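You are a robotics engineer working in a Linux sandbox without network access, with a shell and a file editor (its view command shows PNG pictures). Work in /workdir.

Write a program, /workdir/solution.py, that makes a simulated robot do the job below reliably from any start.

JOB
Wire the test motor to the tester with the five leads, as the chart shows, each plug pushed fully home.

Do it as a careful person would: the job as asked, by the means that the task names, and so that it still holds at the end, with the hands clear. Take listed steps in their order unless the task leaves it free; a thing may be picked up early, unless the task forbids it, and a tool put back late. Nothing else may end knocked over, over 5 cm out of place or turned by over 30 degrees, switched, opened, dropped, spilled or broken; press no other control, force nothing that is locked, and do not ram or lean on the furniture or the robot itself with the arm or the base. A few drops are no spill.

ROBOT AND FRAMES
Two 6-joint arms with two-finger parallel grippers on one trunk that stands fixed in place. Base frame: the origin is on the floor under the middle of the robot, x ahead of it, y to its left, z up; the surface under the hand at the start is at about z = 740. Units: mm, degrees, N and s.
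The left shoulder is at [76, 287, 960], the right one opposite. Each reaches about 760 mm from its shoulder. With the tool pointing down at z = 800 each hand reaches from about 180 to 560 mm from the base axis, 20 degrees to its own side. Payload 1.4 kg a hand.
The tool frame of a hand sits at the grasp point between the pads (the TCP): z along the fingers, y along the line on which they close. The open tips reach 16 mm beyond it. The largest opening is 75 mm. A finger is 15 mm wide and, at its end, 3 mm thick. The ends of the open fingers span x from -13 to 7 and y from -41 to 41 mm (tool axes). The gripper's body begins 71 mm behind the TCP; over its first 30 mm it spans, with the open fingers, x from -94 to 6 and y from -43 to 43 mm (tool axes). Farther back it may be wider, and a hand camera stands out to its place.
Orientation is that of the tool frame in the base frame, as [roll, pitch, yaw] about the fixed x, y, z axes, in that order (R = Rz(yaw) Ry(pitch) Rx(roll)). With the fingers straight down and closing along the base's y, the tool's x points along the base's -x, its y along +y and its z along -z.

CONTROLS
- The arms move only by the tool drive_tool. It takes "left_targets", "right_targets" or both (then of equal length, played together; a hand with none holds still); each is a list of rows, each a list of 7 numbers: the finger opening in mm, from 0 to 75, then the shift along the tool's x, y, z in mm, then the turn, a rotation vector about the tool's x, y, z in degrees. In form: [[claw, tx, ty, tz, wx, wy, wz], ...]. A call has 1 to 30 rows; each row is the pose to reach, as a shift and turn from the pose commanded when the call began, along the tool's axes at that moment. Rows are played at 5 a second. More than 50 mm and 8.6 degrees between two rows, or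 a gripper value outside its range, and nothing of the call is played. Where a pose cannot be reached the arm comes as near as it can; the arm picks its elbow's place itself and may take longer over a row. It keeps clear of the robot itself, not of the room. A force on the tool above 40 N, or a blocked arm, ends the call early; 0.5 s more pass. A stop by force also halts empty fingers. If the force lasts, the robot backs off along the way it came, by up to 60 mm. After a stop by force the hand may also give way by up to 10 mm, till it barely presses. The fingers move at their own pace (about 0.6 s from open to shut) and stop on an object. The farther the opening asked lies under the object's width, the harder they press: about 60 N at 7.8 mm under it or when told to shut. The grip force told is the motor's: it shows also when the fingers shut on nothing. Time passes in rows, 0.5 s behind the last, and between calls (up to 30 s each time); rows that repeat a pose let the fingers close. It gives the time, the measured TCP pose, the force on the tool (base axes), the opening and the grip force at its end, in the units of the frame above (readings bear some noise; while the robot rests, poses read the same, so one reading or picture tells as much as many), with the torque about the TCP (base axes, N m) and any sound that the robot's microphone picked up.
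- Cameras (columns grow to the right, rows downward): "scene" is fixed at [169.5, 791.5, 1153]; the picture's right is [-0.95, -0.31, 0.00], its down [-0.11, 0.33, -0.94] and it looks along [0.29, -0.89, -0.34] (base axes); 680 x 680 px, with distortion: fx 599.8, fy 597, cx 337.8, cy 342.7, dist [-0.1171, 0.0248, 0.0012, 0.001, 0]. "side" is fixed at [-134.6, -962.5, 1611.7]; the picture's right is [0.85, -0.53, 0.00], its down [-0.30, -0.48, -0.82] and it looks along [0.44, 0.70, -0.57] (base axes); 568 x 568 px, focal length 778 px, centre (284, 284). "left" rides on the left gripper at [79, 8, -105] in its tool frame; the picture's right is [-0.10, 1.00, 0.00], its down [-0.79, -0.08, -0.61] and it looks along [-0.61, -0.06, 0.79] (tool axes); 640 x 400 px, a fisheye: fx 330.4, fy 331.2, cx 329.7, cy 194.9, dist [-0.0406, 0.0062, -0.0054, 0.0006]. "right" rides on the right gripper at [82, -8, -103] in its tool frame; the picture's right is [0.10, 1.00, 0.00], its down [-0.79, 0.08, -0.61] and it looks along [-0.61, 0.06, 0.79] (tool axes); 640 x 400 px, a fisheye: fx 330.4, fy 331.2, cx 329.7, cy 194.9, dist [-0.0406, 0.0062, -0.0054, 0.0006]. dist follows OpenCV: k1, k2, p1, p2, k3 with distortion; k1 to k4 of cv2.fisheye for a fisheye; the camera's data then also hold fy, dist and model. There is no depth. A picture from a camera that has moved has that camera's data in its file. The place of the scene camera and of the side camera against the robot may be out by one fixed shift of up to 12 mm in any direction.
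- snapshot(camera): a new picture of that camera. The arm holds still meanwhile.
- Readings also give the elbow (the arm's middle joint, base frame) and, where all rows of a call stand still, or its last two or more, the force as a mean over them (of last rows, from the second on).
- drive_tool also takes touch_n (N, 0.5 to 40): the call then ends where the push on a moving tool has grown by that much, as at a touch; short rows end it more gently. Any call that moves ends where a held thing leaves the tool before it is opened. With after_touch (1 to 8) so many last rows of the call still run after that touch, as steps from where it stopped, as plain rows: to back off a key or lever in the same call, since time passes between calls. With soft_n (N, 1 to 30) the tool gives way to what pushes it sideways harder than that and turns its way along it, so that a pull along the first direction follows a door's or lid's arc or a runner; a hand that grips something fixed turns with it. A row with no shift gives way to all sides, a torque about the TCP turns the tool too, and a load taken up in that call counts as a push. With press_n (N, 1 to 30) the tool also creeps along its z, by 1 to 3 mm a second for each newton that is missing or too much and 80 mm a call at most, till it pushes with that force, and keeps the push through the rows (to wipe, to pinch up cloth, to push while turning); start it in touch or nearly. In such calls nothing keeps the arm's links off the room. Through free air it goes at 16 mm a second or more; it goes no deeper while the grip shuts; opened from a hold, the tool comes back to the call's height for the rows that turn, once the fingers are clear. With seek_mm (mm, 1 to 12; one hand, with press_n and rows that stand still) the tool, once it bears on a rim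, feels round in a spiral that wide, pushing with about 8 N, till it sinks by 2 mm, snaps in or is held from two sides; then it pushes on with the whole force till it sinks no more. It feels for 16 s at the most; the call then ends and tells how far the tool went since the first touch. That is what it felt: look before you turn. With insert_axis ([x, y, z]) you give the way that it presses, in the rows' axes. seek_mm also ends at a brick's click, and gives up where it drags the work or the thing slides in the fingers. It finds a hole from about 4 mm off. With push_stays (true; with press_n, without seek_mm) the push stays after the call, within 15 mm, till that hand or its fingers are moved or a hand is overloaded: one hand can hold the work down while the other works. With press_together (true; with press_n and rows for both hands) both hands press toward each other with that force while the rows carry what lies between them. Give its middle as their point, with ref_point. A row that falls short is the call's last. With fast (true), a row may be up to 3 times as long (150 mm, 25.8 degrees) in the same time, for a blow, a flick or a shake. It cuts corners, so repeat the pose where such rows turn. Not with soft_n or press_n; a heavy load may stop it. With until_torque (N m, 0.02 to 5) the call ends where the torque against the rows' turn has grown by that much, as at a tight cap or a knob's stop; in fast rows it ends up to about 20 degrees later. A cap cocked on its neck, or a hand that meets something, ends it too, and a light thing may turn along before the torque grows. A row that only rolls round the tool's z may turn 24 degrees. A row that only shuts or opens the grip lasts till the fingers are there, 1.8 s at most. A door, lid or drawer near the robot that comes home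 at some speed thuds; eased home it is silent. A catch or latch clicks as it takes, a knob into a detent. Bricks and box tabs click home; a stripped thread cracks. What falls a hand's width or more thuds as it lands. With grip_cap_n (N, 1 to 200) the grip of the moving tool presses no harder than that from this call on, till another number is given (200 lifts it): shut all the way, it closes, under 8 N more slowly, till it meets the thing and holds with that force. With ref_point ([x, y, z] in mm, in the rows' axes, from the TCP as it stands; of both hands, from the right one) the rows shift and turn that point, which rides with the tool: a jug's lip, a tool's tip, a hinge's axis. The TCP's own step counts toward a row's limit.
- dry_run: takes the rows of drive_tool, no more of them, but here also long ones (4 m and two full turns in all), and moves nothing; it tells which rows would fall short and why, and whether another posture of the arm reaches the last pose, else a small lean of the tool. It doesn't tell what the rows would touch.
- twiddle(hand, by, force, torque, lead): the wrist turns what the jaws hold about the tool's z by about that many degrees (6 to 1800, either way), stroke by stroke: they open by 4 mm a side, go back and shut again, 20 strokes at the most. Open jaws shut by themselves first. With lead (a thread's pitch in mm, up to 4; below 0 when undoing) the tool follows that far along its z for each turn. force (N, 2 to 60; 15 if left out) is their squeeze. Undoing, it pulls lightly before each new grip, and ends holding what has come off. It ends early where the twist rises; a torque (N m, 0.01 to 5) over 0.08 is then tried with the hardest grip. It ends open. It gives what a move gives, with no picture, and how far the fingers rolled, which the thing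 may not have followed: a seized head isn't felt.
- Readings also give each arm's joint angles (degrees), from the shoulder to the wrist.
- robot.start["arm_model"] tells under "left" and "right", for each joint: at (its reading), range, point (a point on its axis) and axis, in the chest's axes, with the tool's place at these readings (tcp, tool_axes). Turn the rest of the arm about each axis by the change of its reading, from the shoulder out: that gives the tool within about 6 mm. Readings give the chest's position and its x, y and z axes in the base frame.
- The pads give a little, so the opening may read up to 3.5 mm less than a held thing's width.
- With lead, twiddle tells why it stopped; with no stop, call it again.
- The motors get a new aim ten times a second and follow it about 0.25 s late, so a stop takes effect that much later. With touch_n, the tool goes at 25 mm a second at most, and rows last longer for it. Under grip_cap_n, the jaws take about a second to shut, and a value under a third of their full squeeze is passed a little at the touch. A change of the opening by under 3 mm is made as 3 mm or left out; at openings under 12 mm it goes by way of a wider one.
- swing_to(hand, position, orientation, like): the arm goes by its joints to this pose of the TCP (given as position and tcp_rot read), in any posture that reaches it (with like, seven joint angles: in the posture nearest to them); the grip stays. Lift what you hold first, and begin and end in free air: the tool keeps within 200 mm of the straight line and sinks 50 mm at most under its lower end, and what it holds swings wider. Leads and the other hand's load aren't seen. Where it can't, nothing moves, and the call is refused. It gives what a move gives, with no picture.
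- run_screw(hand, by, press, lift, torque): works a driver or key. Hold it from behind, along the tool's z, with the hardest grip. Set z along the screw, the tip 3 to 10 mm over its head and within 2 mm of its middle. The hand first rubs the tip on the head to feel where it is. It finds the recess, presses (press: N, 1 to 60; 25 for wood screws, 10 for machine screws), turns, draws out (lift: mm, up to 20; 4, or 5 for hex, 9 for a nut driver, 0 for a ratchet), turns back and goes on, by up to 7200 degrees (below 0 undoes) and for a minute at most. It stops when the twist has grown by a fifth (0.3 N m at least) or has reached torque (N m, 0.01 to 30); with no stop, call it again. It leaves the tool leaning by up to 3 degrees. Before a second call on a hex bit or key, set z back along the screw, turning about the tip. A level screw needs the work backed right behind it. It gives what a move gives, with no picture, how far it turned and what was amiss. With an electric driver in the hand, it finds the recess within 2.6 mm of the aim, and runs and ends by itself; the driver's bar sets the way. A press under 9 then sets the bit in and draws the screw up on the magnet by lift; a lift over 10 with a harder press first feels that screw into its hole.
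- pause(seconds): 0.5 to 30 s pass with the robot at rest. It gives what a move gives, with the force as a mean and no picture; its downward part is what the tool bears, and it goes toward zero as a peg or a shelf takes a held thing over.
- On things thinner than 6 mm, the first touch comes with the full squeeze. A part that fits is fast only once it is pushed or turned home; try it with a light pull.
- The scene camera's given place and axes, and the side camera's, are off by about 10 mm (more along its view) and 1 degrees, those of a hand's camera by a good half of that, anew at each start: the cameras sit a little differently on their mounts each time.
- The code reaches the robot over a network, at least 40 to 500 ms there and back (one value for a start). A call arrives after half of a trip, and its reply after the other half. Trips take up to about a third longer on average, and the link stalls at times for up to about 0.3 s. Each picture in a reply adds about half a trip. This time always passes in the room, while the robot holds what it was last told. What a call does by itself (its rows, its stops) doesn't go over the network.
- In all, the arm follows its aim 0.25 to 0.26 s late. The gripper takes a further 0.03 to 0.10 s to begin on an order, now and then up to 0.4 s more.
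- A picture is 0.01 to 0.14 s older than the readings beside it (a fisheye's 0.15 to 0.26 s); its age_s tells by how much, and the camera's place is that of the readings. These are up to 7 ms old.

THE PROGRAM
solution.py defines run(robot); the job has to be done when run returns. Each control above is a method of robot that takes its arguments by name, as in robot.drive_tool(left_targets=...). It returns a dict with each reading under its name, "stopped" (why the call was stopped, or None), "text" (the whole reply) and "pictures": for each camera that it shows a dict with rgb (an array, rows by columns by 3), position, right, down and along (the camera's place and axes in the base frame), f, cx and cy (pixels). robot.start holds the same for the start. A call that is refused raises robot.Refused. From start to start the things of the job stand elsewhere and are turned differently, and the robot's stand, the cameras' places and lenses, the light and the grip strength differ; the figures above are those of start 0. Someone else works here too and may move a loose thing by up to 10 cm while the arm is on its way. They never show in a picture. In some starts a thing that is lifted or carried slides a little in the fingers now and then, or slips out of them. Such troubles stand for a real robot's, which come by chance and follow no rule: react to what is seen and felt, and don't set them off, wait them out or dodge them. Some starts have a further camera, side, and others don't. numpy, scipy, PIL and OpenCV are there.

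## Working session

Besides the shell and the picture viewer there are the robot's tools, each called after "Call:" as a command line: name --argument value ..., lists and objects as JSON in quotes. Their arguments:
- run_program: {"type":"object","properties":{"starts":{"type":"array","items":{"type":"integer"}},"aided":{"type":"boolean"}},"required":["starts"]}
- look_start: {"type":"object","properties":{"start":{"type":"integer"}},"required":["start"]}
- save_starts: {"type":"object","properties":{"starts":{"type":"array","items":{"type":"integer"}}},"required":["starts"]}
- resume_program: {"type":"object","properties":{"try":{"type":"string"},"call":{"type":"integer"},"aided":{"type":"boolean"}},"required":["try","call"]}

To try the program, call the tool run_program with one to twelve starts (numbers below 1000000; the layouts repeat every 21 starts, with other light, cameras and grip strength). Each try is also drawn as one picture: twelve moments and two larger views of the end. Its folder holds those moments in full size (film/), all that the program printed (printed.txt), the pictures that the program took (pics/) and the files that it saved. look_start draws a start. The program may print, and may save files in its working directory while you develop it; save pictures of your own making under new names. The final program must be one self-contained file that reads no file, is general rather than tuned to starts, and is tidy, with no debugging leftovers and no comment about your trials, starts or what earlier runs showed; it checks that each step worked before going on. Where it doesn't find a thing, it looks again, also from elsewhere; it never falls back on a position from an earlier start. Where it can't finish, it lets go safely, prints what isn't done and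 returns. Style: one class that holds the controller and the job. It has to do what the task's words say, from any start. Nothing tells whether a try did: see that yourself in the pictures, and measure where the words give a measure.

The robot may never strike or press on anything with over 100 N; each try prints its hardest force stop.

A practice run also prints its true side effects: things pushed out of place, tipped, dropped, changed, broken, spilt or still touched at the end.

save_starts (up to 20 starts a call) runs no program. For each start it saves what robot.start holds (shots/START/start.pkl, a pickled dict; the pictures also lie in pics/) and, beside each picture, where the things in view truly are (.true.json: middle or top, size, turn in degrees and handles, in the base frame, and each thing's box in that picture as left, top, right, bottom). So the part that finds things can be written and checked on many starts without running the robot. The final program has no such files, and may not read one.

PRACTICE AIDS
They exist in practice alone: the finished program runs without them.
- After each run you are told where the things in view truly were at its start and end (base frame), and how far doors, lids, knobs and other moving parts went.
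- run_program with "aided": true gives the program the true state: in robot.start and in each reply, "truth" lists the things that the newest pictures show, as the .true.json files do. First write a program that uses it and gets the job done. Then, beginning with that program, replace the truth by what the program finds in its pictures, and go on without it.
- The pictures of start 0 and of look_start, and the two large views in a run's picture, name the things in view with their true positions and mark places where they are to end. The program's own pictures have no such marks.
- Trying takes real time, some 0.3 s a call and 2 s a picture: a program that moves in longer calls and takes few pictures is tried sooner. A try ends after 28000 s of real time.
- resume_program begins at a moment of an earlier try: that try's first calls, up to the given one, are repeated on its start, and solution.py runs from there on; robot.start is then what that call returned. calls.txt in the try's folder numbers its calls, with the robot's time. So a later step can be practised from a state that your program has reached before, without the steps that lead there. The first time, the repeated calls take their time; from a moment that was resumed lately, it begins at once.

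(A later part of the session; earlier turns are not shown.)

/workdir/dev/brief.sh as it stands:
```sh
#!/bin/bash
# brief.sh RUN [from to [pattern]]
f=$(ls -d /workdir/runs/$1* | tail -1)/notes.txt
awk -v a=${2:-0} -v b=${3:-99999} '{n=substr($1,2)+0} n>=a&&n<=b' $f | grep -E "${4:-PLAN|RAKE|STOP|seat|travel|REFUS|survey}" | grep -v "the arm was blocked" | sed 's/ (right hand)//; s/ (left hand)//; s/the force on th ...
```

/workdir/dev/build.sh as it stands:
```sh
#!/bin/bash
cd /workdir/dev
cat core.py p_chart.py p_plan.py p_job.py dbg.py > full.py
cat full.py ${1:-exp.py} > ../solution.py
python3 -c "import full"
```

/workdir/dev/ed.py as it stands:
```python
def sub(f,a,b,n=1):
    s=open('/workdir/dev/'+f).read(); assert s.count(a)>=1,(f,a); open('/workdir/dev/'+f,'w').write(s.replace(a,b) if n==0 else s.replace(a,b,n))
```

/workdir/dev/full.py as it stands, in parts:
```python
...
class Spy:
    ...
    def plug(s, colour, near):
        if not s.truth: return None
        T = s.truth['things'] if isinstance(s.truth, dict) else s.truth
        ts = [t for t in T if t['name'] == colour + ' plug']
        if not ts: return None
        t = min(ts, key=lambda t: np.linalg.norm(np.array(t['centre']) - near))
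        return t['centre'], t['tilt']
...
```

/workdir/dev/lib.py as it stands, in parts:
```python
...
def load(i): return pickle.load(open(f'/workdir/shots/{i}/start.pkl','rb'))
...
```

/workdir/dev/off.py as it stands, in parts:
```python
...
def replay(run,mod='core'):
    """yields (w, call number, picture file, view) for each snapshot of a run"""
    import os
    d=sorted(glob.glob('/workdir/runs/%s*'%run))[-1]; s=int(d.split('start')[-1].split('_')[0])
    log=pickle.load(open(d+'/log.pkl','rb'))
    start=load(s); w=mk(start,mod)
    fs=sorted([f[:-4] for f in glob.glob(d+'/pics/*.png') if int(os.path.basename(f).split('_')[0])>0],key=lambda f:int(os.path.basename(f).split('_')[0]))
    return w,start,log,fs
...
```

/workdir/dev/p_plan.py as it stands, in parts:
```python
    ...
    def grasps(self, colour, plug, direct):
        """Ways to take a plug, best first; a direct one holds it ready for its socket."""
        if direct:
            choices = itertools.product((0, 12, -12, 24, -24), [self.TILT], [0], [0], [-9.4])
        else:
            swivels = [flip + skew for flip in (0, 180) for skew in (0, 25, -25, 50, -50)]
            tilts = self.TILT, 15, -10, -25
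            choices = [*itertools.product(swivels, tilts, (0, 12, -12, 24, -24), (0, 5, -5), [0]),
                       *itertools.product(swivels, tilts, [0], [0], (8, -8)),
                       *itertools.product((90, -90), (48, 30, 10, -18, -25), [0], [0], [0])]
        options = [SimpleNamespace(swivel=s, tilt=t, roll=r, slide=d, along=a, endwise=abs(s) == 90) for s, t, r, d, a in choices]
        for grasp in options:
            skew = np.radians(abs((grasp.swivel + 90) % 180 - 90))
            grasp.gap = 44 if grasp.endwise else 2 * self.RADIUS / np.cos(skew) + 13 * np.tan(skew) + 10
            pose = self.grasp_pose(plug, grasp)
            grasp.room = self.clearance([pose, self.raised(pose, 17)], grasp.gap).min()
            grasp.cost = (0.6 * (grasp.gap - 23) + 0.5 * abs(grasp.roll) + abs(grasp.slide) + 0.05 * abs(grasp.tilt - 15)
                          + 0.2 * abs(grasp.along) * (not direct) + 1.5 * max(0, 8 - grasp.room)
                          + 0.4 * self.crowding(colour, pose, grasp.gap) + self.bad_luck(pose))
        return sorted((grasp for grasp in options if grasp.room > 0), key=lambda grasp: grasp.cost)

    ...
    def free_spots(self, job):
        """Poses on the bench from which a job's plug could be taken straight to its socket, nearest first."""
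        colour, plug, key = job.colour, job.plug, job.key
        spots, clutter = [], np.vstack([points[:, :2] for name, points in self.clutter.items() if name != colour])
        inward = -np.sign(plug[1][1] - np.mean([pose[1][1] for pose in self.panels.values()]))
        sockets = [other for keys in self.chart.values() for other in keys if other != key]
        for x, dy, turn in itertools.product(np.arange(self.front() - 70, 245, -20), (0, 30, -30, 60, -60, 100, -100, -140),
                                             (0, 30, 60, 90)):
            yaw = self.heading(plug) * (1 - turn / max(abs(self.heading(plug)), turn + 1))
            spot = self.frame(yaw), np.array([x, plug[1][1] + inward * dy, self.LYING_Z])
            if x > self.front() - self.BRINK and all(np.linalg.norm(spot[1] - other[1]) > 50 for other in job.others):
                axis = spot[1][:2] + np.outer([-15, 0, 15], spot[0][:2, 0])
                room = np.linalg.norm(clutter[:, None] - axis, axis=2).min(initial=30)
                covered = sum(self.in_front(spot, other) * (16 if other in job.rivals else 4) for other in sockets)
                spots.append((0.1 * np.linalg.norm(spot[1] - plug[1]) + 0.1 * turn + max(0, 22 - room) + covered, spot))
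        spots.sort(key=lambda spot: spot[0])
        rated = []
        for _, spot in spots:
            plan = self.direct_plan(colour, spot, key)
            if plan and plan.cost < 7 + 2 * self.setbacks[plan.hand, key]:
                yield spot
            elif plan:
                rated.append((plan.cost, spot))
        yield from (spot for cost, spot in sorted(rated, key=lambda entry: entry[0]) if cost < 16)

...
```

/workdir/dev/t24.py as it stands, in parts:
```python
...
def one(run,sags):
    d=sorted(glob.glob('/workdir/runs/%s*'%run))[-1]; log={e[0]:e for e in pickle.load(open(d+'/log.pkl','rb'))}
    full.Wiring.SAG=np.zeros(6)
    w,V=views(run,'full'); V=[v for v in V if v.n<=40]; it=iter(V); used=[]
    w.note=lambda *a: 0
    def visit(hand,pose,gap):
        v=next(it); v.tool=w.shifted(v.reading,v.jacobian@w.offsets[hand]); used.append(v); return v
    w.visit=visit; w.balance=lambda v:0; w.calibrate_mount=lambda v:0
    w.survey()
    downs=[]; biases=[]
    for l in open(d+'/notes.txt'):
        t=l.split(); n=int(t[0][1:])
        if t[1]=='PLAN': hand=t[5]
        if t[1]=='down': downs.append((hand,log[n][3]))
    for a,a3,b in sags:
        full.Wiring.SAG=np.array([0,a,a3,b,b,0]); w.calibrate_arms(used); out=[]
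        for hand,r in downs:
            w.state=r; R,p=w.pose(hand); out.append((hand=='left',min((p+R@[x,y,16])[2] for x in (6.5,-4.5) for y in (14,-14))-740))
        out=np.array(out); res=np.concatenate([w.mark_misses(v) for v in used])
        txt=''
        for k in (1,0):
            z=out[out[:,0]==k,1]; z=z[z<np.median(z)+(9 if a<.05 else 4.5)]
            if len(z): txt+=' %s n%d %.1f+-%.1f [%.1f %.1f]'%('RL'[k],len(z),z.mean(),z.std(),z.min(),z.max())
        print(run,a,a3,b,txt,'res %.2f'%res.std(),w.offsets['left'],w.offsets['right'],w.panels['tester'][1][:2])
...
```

```bash
cd /workdir/dev; for s in 2 5 16 14; do echo == $s; W=150 ./brief.sh 027_start$s 0 999 "PLAN|STOP|seat|travel|gap|spot|down"; done
```

```text
== 2
#36 PLAN red (motor 3) right {155 -25 0 0 0 0 30.4 5.6 16.8} (([ 308.4 -331.6 746.5]) (-83.58780026218948)) True
#40 spot 0.74 0.97 3 (210 -334 746 y-115 p-0) T(201 -338 750 t93)
#42 down 1.5 [-1.7 -0.8 5.9 -0.3 0.9 0.2] [0.6 0.2 5.8]
#43 gap 11.8 [5.8 0. 7.9] [180. -66.4]
#48 down -1.5 [-1.1 -1. 3.7 -0.6 0.5 0.1] [-0.6 0.6 5.5]
#54 PLAN blue (tester 1) left {-90 -25 0 0 0 1 44 0.2 26.3} (([248.4 238.2 746.5]) (92.1173344220523)) False
#58 spot 0.73 0.98 94 (181 98 743 y92 p-0.4) T(179 99 746 t90)
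#60 down 1.5 [-0.3 0.3 5.2 -0.1 -0. 0.2] [-0.7 -0.3 3]
#61 gap 28.8 [14.1 0. 5.3] [ 0. 88.3]
#65 down 1.5 [-1.8 0. 4.2 0. 0.4 -0.1] [-1.1 0 3.2]
#71 PLAN blue (motor 0) right {0 15 -24 0 0 0 23 12.9 12} (([ 288.4 -388.9 746.5]) (-99.65818494702569)) False
#75 spot 0.71 0.88 91 (215 -297 742 y-101 p0) T(209 -296 747 t90)
#77 down 1.5 [-1.6 0.7 4.4 0.1 0.4 0. ] [1.7 -0.1 6.5]
#78 gap 11.2 [2.3 0. 3.3] [ 0. 25.9]
#82 down 1.5 [-3.9 1.9 4.4 0.5 1.1 0.1] [-1.8 1.2 2.9]
== 5
#36 PLAN blue (tester 1) left {-90 -25 0 0 0 1 44 0.3 26.1} (([250.4 283.3 746.5]) (89.2416870566377)) True
#40 spot 0.71 0.92 90 (171 185 745 y90 p-0.3) T(185 184 746 t90)
#42 down 1.5 [-1.3 0.5 4.8 0. 0.4 0. ] [0.2 0.1 5.7]
#43 gap 28.8 [14.4 0. 6.3] [180. 43.2]
#47 down 1.5 [-1.5 -0.4 5.4 -0. 0.8 -0. ] [-0.1 -0.4 3.9]
#53 PLAN blue (motor 0) right {90 -25 0 0 0 1 44 2.3 23.2} (([ 250.4 -219.4 746.5]) (-98.38024092721685)) False
#57 spot 0.73 0.93 94 (179 -250 744 y-99 p-0) T(191 -257 747 t90)
#59 down 1.5 [-3.7 -0.8 2.3 -0.1 0.8 -0.1] [-0.9 -0.2 4.3]
#60 gap 29.2 [14.4 0. 9.5] [ 0. 86.9]
#65 down -1.5 [-0.2 -0.4 1.8 -0. 0.5 0.1] [0.7 0 3.3]
#71 PLAN green (tester 2) right {0 15 -12 0 0 0 23 7.9 6.1} (([350.4 177.8 746.5]) (86.1485192337412)) False
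#75 spot 0.65 0.90 96 (386 125 743 y87 p-0.5) T(395 118 746 t90)
#78 down -1.5 [-0.6 -0.3 1.7 -0.1 0. 0. ] [-0.4 -0.5 4]
#79 gap 11.5 [2.7 0. 5.3] [ 0. 26.]
#84 down -1.5 [ 0.2 -1.1 1.3 -0.2 0. 0. ] [0.9 2.6 3]
== 16
#36 PLAN brown (motor 1) right {0 15 24 5 0 0 23 7.8 17.8} (([ 465.6 -388.6 746.5]) (-84.39055735296124)) False
#40 spot 0.68 0.83 87 (522 -334 742 y-85 p-0.8) T(519 -332 746 t90)
#42 down 1.5 [-1.2 -0.6 1.3 0.1 0.2 -0. ] [-1.6 0.2 4.7]
#43 STOP right row 3: the held thing left the tool
#43 gap 2.9 [ 5.3 0. -1.3] [ 0. 25.9]
#53 PLAN brown (motor 1) right {180 15 -24 -5 0 0 23 4.4 23.3} (([ 465.6 -389.3 746.5]) (-89.91485046904606)) False
#57 spot 0.67 0.87 72 (525 -330 744 y-90 p0.1) T(521 -332 747 t90)
#59 down 1.5 [-1.3 0.5 1.7 0.2 0.2 0.1] [-1.5 0.2 4.5]
#60 gap 10.9 [5.7 0. 1.2] [180. -25.9]
#64 down 1.5 [-0. 0.3 4.1 -0.1 0.1 0.1] [-1.2 -0.2 2.9]
#74 PLAN green (tester 2) right {0 41 0 0 -9.4 0 23 21.6 1.3} None False
#78 spot 0.59 0.68 52 (451 117 746 y96 p1.2) T(446 111 747 t90)
#83 down -4.5 [ 0.8 0.7 2.3 0.3 -0.2 0. ] [-0.6 -2.4 4.1]
#84 gap 11.5 [9.4 0. 4.7] [ 0. -0.4]
#97 seat (tester 2) green 30 9 0.72 0.2 (524 34 785 y-0 p0) T(519 35 785 t90)
== 14
#40 PLAN brown (motor 1) right {0 15 24 5 0 0 23 5.8 21.1} (([ 468.4 -389.3 746.5]) (-82.23612833115925)) False
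#44 spot 0.68 0.83 85 (530 -334 743 y-83 p-0.4) T(522 -330 746 t90)
#48 down -1.5 [-0.9 -0.4 2. -0.1 0.1 -0. ] [-2.7 1.2 3.8]
#49 gap 10.9 [4.1 0. 0.9] [ 0. 25.8]
#55 down -4.5 [ 3.8 -0.8 3.9 -0.3 -1.1 0. ] [-1.9 0.8 4.9]
#65 PLAN green (tester 2) right {0 15 -12 -5 0 0 23 7.8 11.3} (([468.4 9.5 746.5]) (88.37744333472716)) False
#69 spot 0.64 0.88 90 (509 77 744 y89 p-0.5) T(499 76 746 t90)
#72 down -1.5 [ 1.5 0.6 1.8 0.4 -0.4 -0. ] [-1.4 -1.1 2.6]
#73 gap 11.6 [2.6 0. 3.6] [ 0. 25.7]
#78 down -1.5 [-0.4 -0.6 2.4 -0.1 0. -0. ] [0.2 -0.3 3.3]
#84 PLAN green (tester 2) right {0 41 0 0 -9.4 0 23 21.4 1.3} None False
#88 spot 0.66 0.83 48 (463 19 745 y75 p1.7) T(454 15 746 t90)
#90 down 1.5 [-0.1 -0.3 1.9 0. -0.1 0.1] [-1.4 -2 5.1]
#91 gap 11.6 [11. 0. 5.] [ 0. -0.1]
#108 seat (tester 2) green 30 9 0.72 0.4 (528 33 785 y-0 p0) T(519 35 785 t90)
```

```bash
cd /workdir/dev; cat > e4.py <<'E'
from ed import sub
P,J,C='p_plan.py','p_job.py','core.py'
sub(P,'grasp.cost = (0.6 * (grasp.gap - 23) + ','grasp.cost = ((7 if grasp.endwise else 0.6 * (grasp.gap - 23)) + ')
sub(P,'''                spots.append((0.1 * np.linalg.norm(spot[1] - plug[1]) + 0.1 * turn + max(0, 22 - room) + covered, spot))
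''','''                effort = 0.1 * np.linalg.norm(spot[1] - plug[1]) + 0.05 * max(0, -dy) + 0.1 * turn
                spots.append((effort + max(0, 22 - room) + covered, spot))
''')
E
python3 e4.py; ./build.sh; cat > res.py <<'E'
"""res.py RUNPREFIX : true end state per start from the logs (aided) """
import sys,glob,pickle,numpy as np,re
for d in sorted(glob.glob('/workdir/runs/%s*'%sys.argv[1])):
    try: log=pickle.load(open(d+'/log.pkl','rb'))
    except Exception as e: print(d,'no log'); continue
    notes=open(d+'/notes.txt').read().split('\n')
    seats={}
    for l in notes:
        m=re.match(r'#\d+ seat \((\w+) (\d)\) (\w+) \S+ (\d+) (\S+) (\S+) .*T\((\S+) (\S+) (\S+)',l)
        if m: seats[m[1][0]+m[2]]='%s/%s'%(m[6],(19-int(m[7]))%50 if abs(int(m[9])-785)<3 else 'X')
    c=lambda p:sum(bool(re.search(p,l)) for l in notes)
    print(d.split('/')[-1],log[-1][0],'calls; plans',c('PLAN'),'shifts',c(r'PLAN.*\(\('),'stops',c('STOP.*force'),'|',*[k+':'+v for k,v in sorted(seats.items())],'|',open(d+'/printed.txt').read().strip().replace('\n',' ')[-150:])
E
```

```text
(no output)
```

Call:
run_program --starts '[23,26,37,35,24,27]' --aided true

```text
start 23: the program ran to its end; ended at 1303 s after 763 calls; force stops 0; side effects: none; picture: runs/028_start23/film.png
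truly, at the start (base frame, mm): brown lead middle [378.0, -31.0, 742.0]; brown plug middle [352.0, 242.0, 746.0], turned -19.0 degrees; brown plug middle [403.0, -303.0, 746.0], turned -32.0 degrees; blue lead middle [192.0, -171.0, 742.0]; blue plug middle [179.0, 103.0, 746.0], turned -9.0 degrees; blue plug middle [206.0, -445.0, 746.0], turned -148.0 degrees; green lead middle [364.0, -182.0, 742.0]; green plug middle [353.0, 92.0, 746.0], turned -6.0 degrees; green plug middle [376.0, -456.0, 746.0], turned -160.0 degrees; red lead middle [250.0, -74.0, 743.0]; red plug middle [258.0, 199.0, 746.0], turned -178.0 degrees; red plug middle [201.0, -338.0, 750.0], turned -37.0 degrees; yellow lead middle [265.0, -163.0, 743.0]; yellow plug middle [288.0, 107.0, 746.0], turned -7.0 degrees; yellow plug middle [247.0, -435.0, 746.0], turned -19.0 degrees
truly, at the end (base frame, mm): brown lead middle [306.0, -93.0, 759.0]; brown plug middle [419.0, 75.0, 785.0], turned 89.0 degrees; brown plug middle [419.0, -242.0, 785.0], turned 28.0 degrees; blue lead middle [202.0, -116.0, 747.0]; blue plug middle [174.0, 91.0, 747.0], turned 150.0 degrees; blue plug middle [419.0, -197.0, 785.0], turned 101.0 degrees; green lead middle [311.0, -191.0, 758.0]; green plug middle [419.0, -15.0, 785.0], turned -96.0 degrees; green plug middle [419.0, -377.0, 785.0], turned 100.0 degrees; red lead middle [289.0, -198.0, 758.0]; red plug middle [419.0, -60.0, 785.0], turned 85.0 degrees; red plug middle [419.0, -332.0, 785.0], turned -73.0 degrees; yellow lead middle [278.0, -194.0, 760.0]; yellow plug middle [419.0, -105.0, 785.0], turned 90.0 degrees; yellow plug middle [419.0, -287.0, 785.0], turned 99.0 degrees; yellow t-shirt middle [425.0, -786.0, 775.0], its own corners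 (two of the hem, then the upper outer ends) [[430.0, -706.0, 742.0], [448.0, -781.0, 741.0], [327.0, -803.0, 741.0], [498.0, -726.0, 743.0]], the middle of its top edge [373.0, -878.0, 742.0], 17% lying open
undone [('tester', 1)] {('tester', 1): 7, ('motor', 3): 1, ('motor', 0): 1, ('motor', 1): 0, ('motor', 4): 2, ('motor', 2): 0}
9 filled

start 26: the program ran to its end; ended at 1052 s after 530 calls; force stops 1, the hardest at 40 N; side effects: none; picture: runs/028_start26/film.png
truly, at the start (base frame, mm): brown lead middle [314.0, -15.0, 743.0]; brown plug middle [307.0, 252.0, 746.0], turned 1.0 degrees; brown plug middle [303.0, -282.0, 746.0], turned 173.0 degrees; blue lead middle [182.0, -90.0, 742.0]; blue plug middle [185.0, 184.0, 746.0], turned -15.0 degrees; blue plug middle [179.0, -364.0, 746.0], turned -164.0 degrees; green lead middle [370.0, -152.0, 744.0]; green plug middle [395.0, 118.0, 746.0], turned -4.0 degrees; green plug middle [342.0, -420.0, 746.0], turned 180.0 degrees; red lead middle [249.0, -149.0, 742.0]; red plug middle [246.0, 125.0, 746.0], turned -172.0 degrees; red plug middle [253.0, -423.0, 746.0], turned -154.0 degrees; yellow lead middle [294.0, -52.0, 745.0]; yellow plug middle [253.0, 210.0, 746.0], turned 179.0 degrees; yellow plug middle [370.0, -310.0, 747.0], turned 9.0 degrees
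truly, at the end (base frame, mm): brown lead middle [298.0, -43.0, 759.0]; brown plug middle [419.0, 125.0, 785.0], turned 87.0 degrees; brown plug middle [419.0, -192.0, 785.0], turned 97.0 degrees; blue lead middle [300.0, -59.0, 759.0]; blue plug middle [419.0, 80.0, 785.0], turned 70.0 degrees; blue plug middle [419.0, -147.0, 785.0], turned 92.0 degrees; green lead middle [309.0, -145.0, 757.0]; green plug middle [419.0, 35.0, 785.0], turned -100.0 degrees; green plug middle [419.0, -327.0, 785.0], turned 90.0 degrees; red lead middle [282.0, -169.0, 762.0]; red plug middle [419.0, -55.0, 785.0], turned -90.0 degrees; red plug middle [419.0, -282.0, 785.0], turned 111.0 degrees; yellow lead middle [305.0, -161.0, 762.0]; yellow plug middle [419.0, -10.0, 785.0], turned 90.0 degrees; yellow plug middle [419.0, -237.0, 785.0], turned -99.0 degrees; yellow t-shirt middle [425.0, -736.0, 775.0], its own corners (two of the hem, then the upper outer ends) [[430.0, -656.0, 742.0], [448.0, -731.0, 741.0], [327.0, -753.0, 741.0], [498.0, -676.0, 743.0]], the middle of its top edge [373.0, -828.0, 742.0], 17% lying open
undone [] {('motor', 0): 0, ('tester', 1): 0, ('tester', 2): 0, ('motor', 2): 1}
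10 filled

start 37: the program ran to its end; ended at 809 s after 490 calls; force stops 0; side effects: none; picture: runs/028_start37/film.png
truly, at the start (base frame, mm): brown lead middle [507.0, -58.0, 742.0]; brown plug middle [511.0, 215.0, 746.0], turned -19.0 degrees; brown plug middle [519.0, -332.0, 746.0], turned -19.0 degrees; blue lead middle [330.0, -205.0, 742.0]; blue plug middle [316.0, 68.0, 746.0], turned -11.0 degrees; blue plug middle [344.0, -479.0, 746.0], turned -161.0 degrees; green lead middle [473.0, -162.0, 742.0]; green plug middle [446.0, 111.0, 746.0], turned -3.0 degrees; green plug middle [500.0, -435.0, 746.0], turned -158.0 degrees; red lead middle [279.0, -30.0, 742.0]; red plug middle [277.0, 244.0, 746.0], turned -44.0 degrees; red plug middle [281.0, -304.0, 746.0], turned -144.0 degrees; yellow lead middle [395.0, -160.0, 742.0]; yellow plug middle [399.0, 114.0, 746.0], turned -164.0 degrees; yellow plug middle [389.0, -434.0, 746.0], turned -13.0 degrees
truly, at the end (base frame, mm): brown lead middle [400.0, -35.0, 757.0]; brown plug middle [519.0, 125.0, 785.0], turned 91.0 degrees; brown plug middle [519.0, -192.0, 785.0], turned 90.0 degrees; blue lead middle [385.0, -37.0, 759.0]; blue plug middle [519.0, 80.0, 785.0], turned -112.0 degrees; blue plug middle [519.0, -147.0, 785.0], turned 97.0 degrees; green lead middle [410.0, -144.0, 757.0]; green plug middle [519.0, 35.0, 785.0], turned -121.0 degrees; green plug middle [519.0, -327.0, 785.0], turned -130.0 degrees; red lead middle [389.0, -135.0, 758.0]; red plug middle [519.0, -10.0, 785.0], turned 89.0 degrees; red plug middle [519.0, -282.0, 785.0], turned 85.0 degrees; yellow lead middle [385.0, -168.0, 759.0]; yellow plug middle [519.0, -55.0,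 785.0], turned -95.0 degrees; yellow plug middle [519.0, -237.0, 785.0], turned -149.0 degrees; yellow t-shirt middle [525.0, -736.0, 775.0], its own corners (two of the hem, then the upper outer ends) [[530.0, -656.0, 742.0], [548.0, -732.0, 741.0], [427.0, -753.0, 741.0], [598.0, -676.0, 743.0]], the middle of its top edge [472.0, -828.0, 742.0], 17% lying open
undone [] {('motor', 1): 1, ('tester', 0): 1}
10 filled

start 35: the program ran to its end; ended at 1142 s after 570 calls; force stops 1, the hardest at 40 N; side effects: none; picture: runs/028_start35/film.png
truly, at the start (base frame, mm): brown lead middle [462.0, -63.0, 743.0]; brown plug middle [414.0, 206.0, 746.0], turned -1.0 degrees; brown plug middle [522.0, -330.0, 746.0], turned -177.0 degrees; blue lead middle [292.0, -169.0, 742.0]; blue plug middle [282.0, 105.0, 746.0], turned -12.0 degrees; blue plug middle [302.0, -442.0, 746.0], turned -162.0 degrees; green lead middle [495.0, -198.0, 742.0]; green plug middle [499.0, 76.0, 746.0], turned -7.0 degrees; green plug middle [491.0, -472.0, 746.0], turned -165.0 degrees; red lead middle [319.0, 21.0, 742.0]; red plug middle [286.0, 293.0, 746.0], turned -37.0 degrees; red plug middle [352.0, -251.0, 746.0], turned -137.0 degrees; yellow lead middle [371.0, -144.0, 742.0]; yellow plug middle [368.0, 130.0, 746.0], turned -162.0 degrees; yellow plug middle [373.0, -418.0, 746.0], turned -11.0 degrees
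truly, at the end (base frame, mm): brown lead middle [397.0, -37.0, 758.0]; brown plug middle [519.0, 125.0, 785.0], turned -90.0 degrees; brown plug middle [519.0, -192.0, 785.0], turned 90.0 degrees; blue lead middle [384.0, -41.0, 759.0]; blue plug middle [519.0, 80.0, 785.0], turned -91.0 degrees; blue plug middle [519.0, -147.0, 785.0], turned 91.0 degrees; green lead middle [409.0, -147.0, 757.0]; green plug middle [519.0, 35.0, 785.0], turned -103.0 degrees; green plug middle [519.0, -327.0, 785.0], turned 100.0 degrees; red lead middle [388.0, -144.0, 760.0]; red plug middle [519.0, -10.0, 785.0], turned 90.0 degrees; red plug middle [519.0, -282.0, 785.0], turned 63.0 degrees; yellow lead middle [379.0, -156.0, 759.0]; yellow plug middle [519.0, -55.0, 785.0], turned -96.0 degrees; yellow plug middle [519.0, -237.0, 785.0], turned 102.0 degrees; yellow t-shirt middle [525.0, -736.0, 775.0], its own corners (two of the hem, then the upper outer ends) [[530.0, -656.0, 742.0], [548.0, -732.0, 741.0], [427.0, -753.0, 741.0], [598.0, -676.0, 743.0]], the middle of its top edge [472.0, -828.0, 742.0], 17% lying open
undone [] {('motor', 1): 0, ('tester', 2): 1, ('motor', 4): 3}
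10 filled

start 24: the program ran to its end; ended at 1108 s after 565 calls; force stops 1, the hardest at 40 N; side effects: none; picture: runs/028_start24/film.png
truly, at the start (base frame, mm): brown lead middle [410.0, -254.0, 742.0]; brown plug middle [387.0, 19.0, 746.0], turned -161.0 degrees; brown plug middle [431.0, -526.0, 746.0], turned -4.0 degrees; blue lead middle [241.0, -79.0, 742.0]; blue plug middle [281.0, 192.0, 746.0], turned -22.0 degrees; blue plug middle [203.0, -350.0, 746.0], turned -172.0 degrees; green lead middle [370.0, -113.0, 742.0]; green plug middle [345.0, 160.0, 746.0], turned -3.0 degrees; green plug middle [380.0, -387.0, 746.0], turned -170.0 degrees; red lead middle [202.0, -169.0, 742.0]; red plug middle [220.0, 104.0, 746.0], turned -48.0 degrees; red plug middle [183.0, -443.0, 746.0], turned -148.0 degrees; yellow lead middle [319.0, -230.0, 742.0]; yellow plug middle [279.0, 41.0, 746.0], turned -155.0 degrees; yellow plug middle [358.0, -502.0, 746.0], turned -3.0 degrees
truly, at the end (base frame, mm): brown lead middle [331.0, -123.0, 767.0]; brown plug middle [419.0, 75.0, 785.0], turned -10.0 degrees; brown plug middle [419.0, -242.0, 785.0], turned 89.0 degrees; blue lead middle [285.0, -67.0, 759.0]; blue plug middle [419.0, 30.0, 785.0], turned -87.0 degrees; blue plug middle [419.0, -197.0, 785.0], turned 102.0 degrees; green lead middle [319.0, -183.0, 759.0]; green plug middle [419.0, -15.0, 785.0], turned 91.0 degrees; green plug middle [419.0, -377.0, 785.0], turned 85.0 degrees; red lead middle [292.0, -176.0, 758.0]; red plug middle [419.0, -60.0, 785.0], turned 90.0 degrees; red plug middle [419.0, -332.0, 785.0], turned 89.0 degrees; yellow lead middle [282.0, -215.0, 758.0]; yellow plug middle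 [419.0, -105.0, 785.0], turned -92.0 degrees; yellow plug middle [419.0, -287.0, 785.0], turned 92.0 degrees; yellow t-shirt middle [425.0, -786.0, 775.0], its own corners (two of the hem, then the upper outer ends) [[430.0, -706.0, 742.0], [448.0, -782.0, 741.0], [327.0, -803.0, 741.0], [498.0, -726.0, 743.0]], the middle of its top edge [372.0, -878.0, 742.0], 17% lying open
undone [] {('motor', 3): 0, ('motor', 0): 4, ('tester', 3): 0, ('tester', 0): 0, ('motor', 1): 0}
10 filled

start 27: the program ran to its end; ended at 730 s after 430 calls; force stops 0; side effects: none; picture: runs/028_start27/film.png
truly, at the start (base frame, mm): brown lead middle [500.0, -168.0, 742.0]; brown plug middle [523.0, 103.0, 746.0], turned -10.0 degrees; brown plug middle [487.0, -441.0, 746.0], turned -156.0 degrees; blue lead middle [293.0, 4.0, 742.0]; blue plug middle [297.0, 278.0, 746.0], turned -15.0 degrees; blue plug middle [288.0, -270.0, 746.0], turned -165.0 degrees; green lead middle [485.0, 11.0, 743.0]; green plug middle [537.0, 279.0, 746.0], turned -13.0 degrees; green plug middle [435.0, -259.0, 746.0], turned 173.0 degrees; red lead middle [329.0, -100.0, 742.0]; red plug middle [329.0, 174.0, 746.0], turned -44.0 degrees; red plug middle [329.0, -374.0, 746.0], turned -144.0 degrees; yellow lead middle [435.0, 46.0, 742.0]; yellow plug middle [379.0, 313.0, 746.0], turned -155.0 degrees; yellow plug middle [489.0, -222.0, 746.0], turned 4.0 degrees
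truly, at the end (base frame, mm): brown lead middle [410.0, 1.0, 757.0]; brown plug middle [519.0, 175.0, 785.0], turned 96.0 degrees; brown plug middle [519.0, -142.0, 785.0], turned 90.0 degrees; blue lead middle [383.0, 8.0, 759.0]; blue plug middle [519.0, 130.0, 785.0], turned 87.0 degrees; blue plug middle [519.0, -97.0, 785.0], turned -88.0 degrees; green lead middle [408.0, -90.0, 758.0]; green plug middle [519.0, 85.0, 785.0], turned -88.0 degrees; green plug middle [519.0, -277.0, 785.0], turned -89.0 degrees; red lead middle [383.0, -118.0, 759.0]; red plug middle [519.0, -5.0, 785.0], turned -88.0 degrees; red plug middle [519.0, -232.0, 785.0], turned 93.0 degrees; yellow lead middle [412.0, -21.0, 759.0]; yellow plug middle [519.0, 40.0, 785.0], turned 74.0 degrees; yellow plug middle [519.0, -187.0, 785.0], turned 84.0 degrees; yellow t-shirt middle [525.0, -686.0, 775.0], its own corners (two of the hem, then the upper outer ends) [[530.0, -606.0, 742.0], [548.0, -682.0, 741.0], [427.0, -703.0, 741.0], [598.0, -626.0, 743.0]], the middle of its top edge [472.0, -778.0, 742.0], 17% lying open
undone [] {('tester', 0): 1, ('tester', 2): 0}
10 filled
```

```bash
cd /workdir/dev
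python3 res.py 028 | cut -c1-260; W=125 ./brief.sh 028_start23 0 999 "PLAN|STOP|travel|gap|spot|REFUS" | cut -c1-125 | head -90
```

```text
028_start23 763 calls; plans 19 shifts 7 stops 0 | m0:-0.4/0 m1:0.3/0 m2:0.3/0 m3:0.3/0 m4:0.2/0 t0:0.5/0 t1:9.7/0 t2:0.5/0 t3:0.2/0 t4:0.3/0 | undone [('tester', 1)] {('tester', 1): 7, ('motor', 3): 1, ('motor', 0): 1, ('motor', 1): 0, ('motor', 4): 2, ('moto
028_start24 565 calls; plans 20 shifts 8 stops 1 | m0:-0.3/0 m1:0.5/0 m2:0.4/0 m3:0.2/0 m4:0.2/0 t0:0.3/0 t1:0.5/0 t2:0.5/0 t3:0.4/0 t4:0.4/0 | undone [] {('motor', 3): 0, ('motor', 0): 4, ('tester', 3): 0, ('tester', 0): 0, ('motor', 1): 0} 10 filled
028_start26 530 calls; plans 15 shifts 4 stops 1 | m0:-0.8/0 m1:0.3/0 m2:0.2/0 m3:-0.1/0 m4:-0.0/0 t0:0.4/0 t1:0.4/0 t2:0.4/0 t3:0.3/0 t4:0.5/0 | undone [] {('motor', 0): 0, ('tester', 1): 0, ('tester', 2): 0, ('motor', 2): 1} 10 filled
028_start27 430 calls; plans 13 shifts 3 stops 0 | m0:-0.4/0 m1:0.0/0 m2:0.1/0 m3:-0.1/0 m4:-0.1/0 t0:0.6/0 t1:0.7/0 t2:0.7/0 t3:1.1/0 t4:0.3/0 | undone [] {('tester', 0): 1, ('tester', 2): 0} 10 filled
028_start35 570 calls; plans 18 shifts 5 stops 1 | m0:-0.6/0 m1:-0.1/0 m2:-0.3/0 m3:-0.2/0 m4:-0.1/0 t0:0.2/0 t1:0.2/0 t2:0.3/0 t3:0.2/0 t4:-0.0/0 | undone [] {('motor', 1): 0, ('tester', 2): 1, ('motor', 4): 3} 10 filled
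028_start37 490 calls; plans 14 shifts 3 stops 0 | m0:-0.4/0 m1:0.0/0 m2:0.0/0 m3:-0.2/0 m4:-0.1/0 t0:0.5/0 t1:0.1/0 t2:0.4/0 t3:0.6/0 t4:0.0/0 | undone [] {('motor', 1): 1, ('tester', 0): 1} 10 filled
#36 PLAN red (motor 3) right {155 -25 0 0 0 0 30.4 5.6 16.9} (([ 308.4 -330.6 746.5]) (-84.0191146477969)) True
#40 spot 0.76 0.90 16 (210 -333 744 y-114 p0) T(201 -338 750 t93)
#44 gap 11.8 [5.8 0. 9.1] [180. -66.9]
#63 PLAN blue (motor 0) right {90 -18 0 0 0 1 44 10.9 8.7} (([ 308.4 -444.9 746.5]) (-87.3023470526008)) False
#67 spot 0.72 0.95 99 (214 -448 744 y-87 p0.2) T(206 -452 747 t90)
#70 gap 28.9 [13.5 0. 6.8] [180. 36.9]
#89 PLAN brown (motor 1) right {0 15 12 0 0 0 23 8.4 8.4} (([ 348.4 -392.9 746.5]) (-83.41209645232695)) False
#93 spot 0.64 0.80 80 (414 -299 743 y-84 p-0.9) T(403 -303 746 t90)
#96 gap 11.4 [3.9 0. 4.6] [ 0. 26.1]
#114 PLAN green (tester 2) right {0 41 0 0 -9.4 0 23 21.3 6.5} None False
#118 spot 0.65 0.82 35 (361 98 748 y93 p1.4) T(353 92 746 t90)
#126 gap 11.6 [7.6 0. 2.5] [ 0. -0.9]
#151 PLAN brown (motor 1) right {0 41 0 0 -9.4 0 23 21.6 1.3} None False
#155 spot 0.68 0.72 41 (345 -403 744 y-88 p0.1) T(336 -405 747 t90)
#161 gap 11.6 [13.2 0. 4.7] [ 0. -0.]
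#178 PLAN red (motor 3) right {0 15 0 0 8 0 23 31.9 7.6} (([ 348.4 -330.3 746.5]) (-87.53021819354946)) False
#182 spot 0.70 0.63 78 (309 -337 744 y-121 p-0.6) T(299 -342 747 t90)
#187 gap 11.6 [-8.3 0. 1.1] [ 0. 26.]
#197 PLAN red (motor 3) right {0 15 0 0 0 0 23 33.3 8} (([ 328.4 -395.6 746.5]) (-95.50258929764861)) False
#201 spot 0.73 0.78 77 (345 -341 742 y-96 p-0.4) T(336 -345 746 t90)
#206 gap 11.6 [2.5 0. 6.4] [ 0. 26.1]
#217 PLAN red (motor 3) right {0 41 0 0 -9.4 0 23 15.6 6.5} None False
#221 spot 0.76 0.64 44 (326 -402 744 y-100 p0.4) T(318 -406 746 t90)
#227 gap 11.6 [12.9 0. 4.7] [ 0. -0.1]
#248 PLAN yellow (tester 4) right {0 41 0 0 -9.4 0 23 21.6 1.3} None False
#252 spot 0.77 0.84 54 (293 117 747 y87 p1.1) T(287 108 747 t90)
#255 gap 11.4 [7.8 0. 4.7] [ 0. -0.4]
#285 PLAN green (motor 4) right {12 41 0 0 -9.4 0 26.1 15.8 3.1} None False
#289 spot 0.60 0.71 49 (385 -450 743 y-91 p0.7) T(374 -450 747 t90)
#292 gap 11.4 [13.8 0. 4.7] [ 0. -0.1]
#316 PLAN green (motor 4) right {0 41 0 0 -9.4 0 23 19.6 7.8} None False
#320 spot 0.58 0.62 43 (389 -449 744 y-74 p0.7) T(379 -451 746 t90)
#324 gap 11.4 [16.2 0. 4.9] [0. 0.3]
#344 PLAN green (motor 4) right {0 15 0 0 0 0 23 18.5 1.2} (([ 368.4 -414.7 746.5]) (-73.82987405997267)) False
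#348 spot 0.60 0.83 88 (387 -454 740 y-74 p-0.5) T(377 -453 746 t90)
#354 gap 11.6 [2.5 0. 6.3] [ 0. 26.]
#365 PLAN green (motor 4) right {0 41 0 0 -9.4 0 23 21.8 1.5} None False
#369 spot 0.55 0.63 43 (371 -423 745 y-58 p0.2) T(362 -428 746 t90)
#373 gap 11.4 [16.2 0. 4.8] [0. 0.3]
#396 PLAN brown (tester 0) right {-24 41 0 0 -9.4 0 30 21.5 6.3} None False
#400 spot 0.65 0.85 46 (369 164 746 y103 p1.6) T(361 153 747 t90)
#404 gap 11.4 [6.2 0. 4.3] [ 0. -0.5]
#427 PLAN blue (motor 0) right {0 41 0 0 -9.4 0 23 21.5 1.3} None False
#431 spot 0.72 0.74 48 (291 -458 745 y-92 p1.1) T(281 -462 747 t90)
#434 gap 11.4 [14.6 0. 4.7] [ 0. -0.]
#458 PLAN blue (motor 0) right {0 41 0 0 -9.4 0 23 21.2 7.7} None False
#462 spot 0.72 0.63 50 (292 -461 745 y-92 p1) T(283 -464 747 t90)
#466 gap 11.6 [14.2 0. 4.6] [ 0. -0.2]
#500 PLAN red (tester 3) right {0 41 0 0 -9.4 0 23 21.6 6.1} None False
#504 spot 0.77 0.84 40 (263 147 746 y95 p1.7) T(259 133 747 t90)
#511 gap 11.6 [10.7 0. 4.4] [0. 0.]
#534 PLAN yellow (motor 2) right {0 -10 0 0 0 0 23 12.2 1.3} (([ 328.4 -463.1 746.5]) (-51.18176694617649)) False
#538 spot 0.73 0.85 109 (261 -467 744 y-50 p-0.2) T(253 -469 747 t90)
#541 gap 11.7 [2.7 0. 7.6] [ 0. 51.6]
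#552 PLAN yellow (motor 2) right {0 41 0 0 -9.4 0 23 20.3 1.3} None False
#556 spot 0.77 0.66 59 (329 -465 747 y-53 p0.9) T(322 -471 746 t90)
#559 gap 11.4 [16.2 0. 4.7] [0. 0.]
```

```bash
cd /workdir/dev; W=170 ./brief.sh 028_start23 285 345 "." ; echo; W=170 ./brief.sh 028_start23 434 452 ".";  W=150 ./brief.sh 028_start23 575 640 "scan|seat|PLAN"; W=400 ./brief.sh 028_start23 0 62 "scan"
```

```text
#285 scan 2 brown 2.51 (364 152 746 y108 p-0.1) T(360 152 747 t90) red 2.71 (262 141 746 y93 p0) T(258 140 747 t90) yellow 2.78 (262 -462 746 y-47 p-0) T(255 -468 747 t90
#285 PLAN green (motor 4) right {12 41 0 0 -9.4 0 26.1 15.8 3.1} None False
#289 spot 0.60 0.71 49 (385 -450 743 y-91 p0.7) T(374 -450 747 t90)
#291 down 1.5 [-2.8 -0.5 0.4 -0. 0.4 0.1] [-0.1 0.6 4.3]
#292 gap 11.4 [13.8 0. 4.7] [ 0. -0.1]
#294 held 0.51 0.54 [15.1 0. 5.1] [-1.4 0.3]
#297 sight 7 False tip [-23.2 -0.5 6.4] bias [ 0.3 2.2 0.8 0.3 -0.2 -0.1] (391 -372 791 y-0 p0.2) T(383 -378 790 t90)
#297 held 0.56 0.63 [15.1 0. 5.1] [-1.4 0.3]
#299 sight 8 True tip [-6.9 -0.4 -1. ] bias [-1.7 0.8 1.2 0.4 -0.2 -0.8] (407 -372 784 y0 p-0.4) T(401 -377 783 t89)
#301 sight 8 True tip [-5.9 0.2 -3.3] bias [-1.3 0.5 1.3 0.4 -0.1 -0.6] (409 -372 782 y1 p-1.3) T(402 -377 782 t93)
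#301 held 0.53 0.63 [24.5 -0.1 -0.7] [ -0.6 -11.7]
#306 down -1.5 [-1.1 0.3 0.3 -0.1 0.2 0.1] [-1.2 -0.2 3.9]
#308 MARK right
#316 scan 4 brown 2.72 (366 154 746 y108 p0) T(360 152 747 t90) red 2.72 (262 140 746 y95 p0) T(258 139 747 t90) yellow 2.81 (263 -464 746 y-46 p0) T(255 -468 747 t90) gr
#316 PLAN green (motor 4) right {0 41 0 0 -9.4 0 23 19.6 7.8} None False
#320 spot 0.58 0.62 43 (389 -449 744 y-74 p0.7) T(379 -451 746 t90)
#323 down 1.5 [-3.1 0.6 0.2 0.2 0.6 -0. ] [-1.4 0.4 3.4]
#324 gap 11.4 [16.2 0. 4.9] [0. 0.3]
#326 held 0.49 0.50 [18.7 -0.5 4.6] [-0.1 0.8]
#329 sight 8 True tip [-26.4 1.6 4.9] bias [-0.9 2.2 0.9 0.3 -0. -0.4] (388 -371 790 y-0 p-0) T(377 -376 790 t90)
#329 held 0.57 0.68 [27.4 0.3 -0.7] [ 0.5 -10.9]
#334 down -1.5 [-1. 0.2 0.2 0. 0.3 -0. ] [-1.2 -0.4 3.1]
#336 MARK right
#344 scan 4 brown 2.62 (367 155 746 y102 p0.1) T(361 153 747 t90) red 2.71 (262 138 746 y95 p-0.3) T(258 137 747 t90) yellow 2.75 (262 -463 747 y-47 p-0) T(255 -468 747 t
#344 PLAN green (motor 4) right {0 15 0 0 0 0 23 18.5 1.2} (([ 368.4 -414.7 746.5]) (-73.82987405997267)) False

#434 gap 11.4 [14.6 0. 4.7] [ 0. -0.]
#436 held 0.67 0.72 [17.2 0.7 4.8] [ 0.3 -0. ]
#439 sight 6 False tip [-24. -4.4 6.8] bias [-0.9 -1.9 0.6 -0.2 -0.3 0.3] (388 -197 791 y0 p0.7) T(380 -201 791 t90)
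#439 held 0.62 0.72 [28.7 0.2 -0.9] [ 0.2 -11.4]
#444 down -1.5 [-0.2 -0.2 0.4 -0. -0. 0. ] [-0.6 1.1 3.8]
#446 MARK right
#578 seat (motor 2) yellow 20 5 0.75 4.7 (424 -282 785 y1 p0) T(414 -287 785 t91)
#587 seat (motor 2) yellow 20 5 0.77 0.5 (429 -282 785 y1 p0) T(419 -287 785 t90)
#591 scan 2 blue 2.15 (175 91 746 y60 p-0.1) T(174 91 747 t90)
#595 seat (motor 4) green 20 5 0.74 0.2 (430 -372 785 y1 p0) T(419 -377 785 t90)
#598 seat (motor 3) red 20 5 0.76 0.2 (430 -327 785 y1 p0) T(419 -332 785 t90)
#601 seat (motor 2) yellow 20 5 0.78 0.4 (429 -282 785 y1 p0) T(419 -287 785 t90)
#604 seat (motor 1) brown 20 5 0.73 0.5 (428 -237 785 y1 p0) T(419 -242 785 t90)
#607 seat (motor 0) blue 20 5 0.74 -0.4 (428 -192 785 y1 p0) T(419 -197 785 t90)
#611 seat (tester 4) yellow 20 6 0.74 0.5 (426 -100 785 y1 p0) T(419 -105 785 t90)
#614 seat (tester 3) red 20 5 0.77 0.2 (426 -55 785 y1 p0) T(419 -60 785 t90)
#618 seat (tester 2) green 20 6 0.73 0.4 (425 -10 785 y1 p0) T(419 -15 785 t90)
#621 seat (tester 1) blue 20 6 0.23 -4.1 (429 35 785 y1 p0) T(419 -197 785 t90)
#624 seat (tester 0) brown 20 6 0.74 0.5 (424 80 785 y1 p0) T(419 75 785 t90)
#637 scan 6 blue 2.85 (175 91 746 y59 p-0.2) T(174 91 747 t90)
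#36 scan 6 brown 2.66 (408 -295 746 y-83 p-0.3) T(403 -303 746 t90) brown 2.62 (357 245 746 y96 p-0.2) T(352 242 746 t90) red 2.76 (260 201 746 y91 p-0.3) T(258 199 746 t90) red 2.76 (207 -332 746 y-114 p-0.2) T(201 -338 750 t93) yellow 2.80 (254 -429 746 y-93 p0.1) T(247 -435 746 t90) yellow 2.74 (293 109 746 y87 p-0) T(288 107 746 t90) green 2.64 (360 95 746 y94 p-0) T(353 92 746 t90) green 2.56
```

```bash
cd /workdir/dev; cat zoom.py | head -30; python3 zoom.py 028_start23 4 4 100 90 300 200 294 297 301 329 436 439 257 260
```

```text
from off import *
import os
# zoom.py RUN cols zoom w h cx cy n...   (crop of the picture turned upright; n = my call number)
def files(run):
    d=sorted(glob.glob('/workdir/runs/%s*'%run))[-1]
    log=pickle.load(open(d+'/log.pkl','rb'))
    fs=sorted([f for f in glob.glob(d+'/pics/*.png') if int(os.path.basename(f).split('_')[0])>0],key=lambda f:int(os.path.basename(f).split('_')[0]))
    ns=[e[0] for e in log if e[1]=='snapshot']
    return dict(zip(ns,fs[-len(ns):] if len(fs)>len(ns) else fs))
if __name__=='__main__':
    F=files(sys.argv[1]); cols=int(sys.argv[2]); z=float(sys.argv[3]); W,H,cx,cy=map(int,sys.argv[4:8]); ims=[]; L=[]
    for n in sys.argv[8:]:
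        n=str(min(F,key=lambda k:abs(k-int(n)))); f=F[int(n)]; im=cv2.imread(f)[::-1,::-1]
        off=(-8 if 'left' in f else 28)
        im=(255*(im/255.)**.75).astype(np.uint8); ims.append(crop(im,cx+off,cy,W,H,z)); L.append('#'+n+os.path.basename(f)[3:-4])
    mont(ims,'/workdir/view/a.png',cols,1,L)
```

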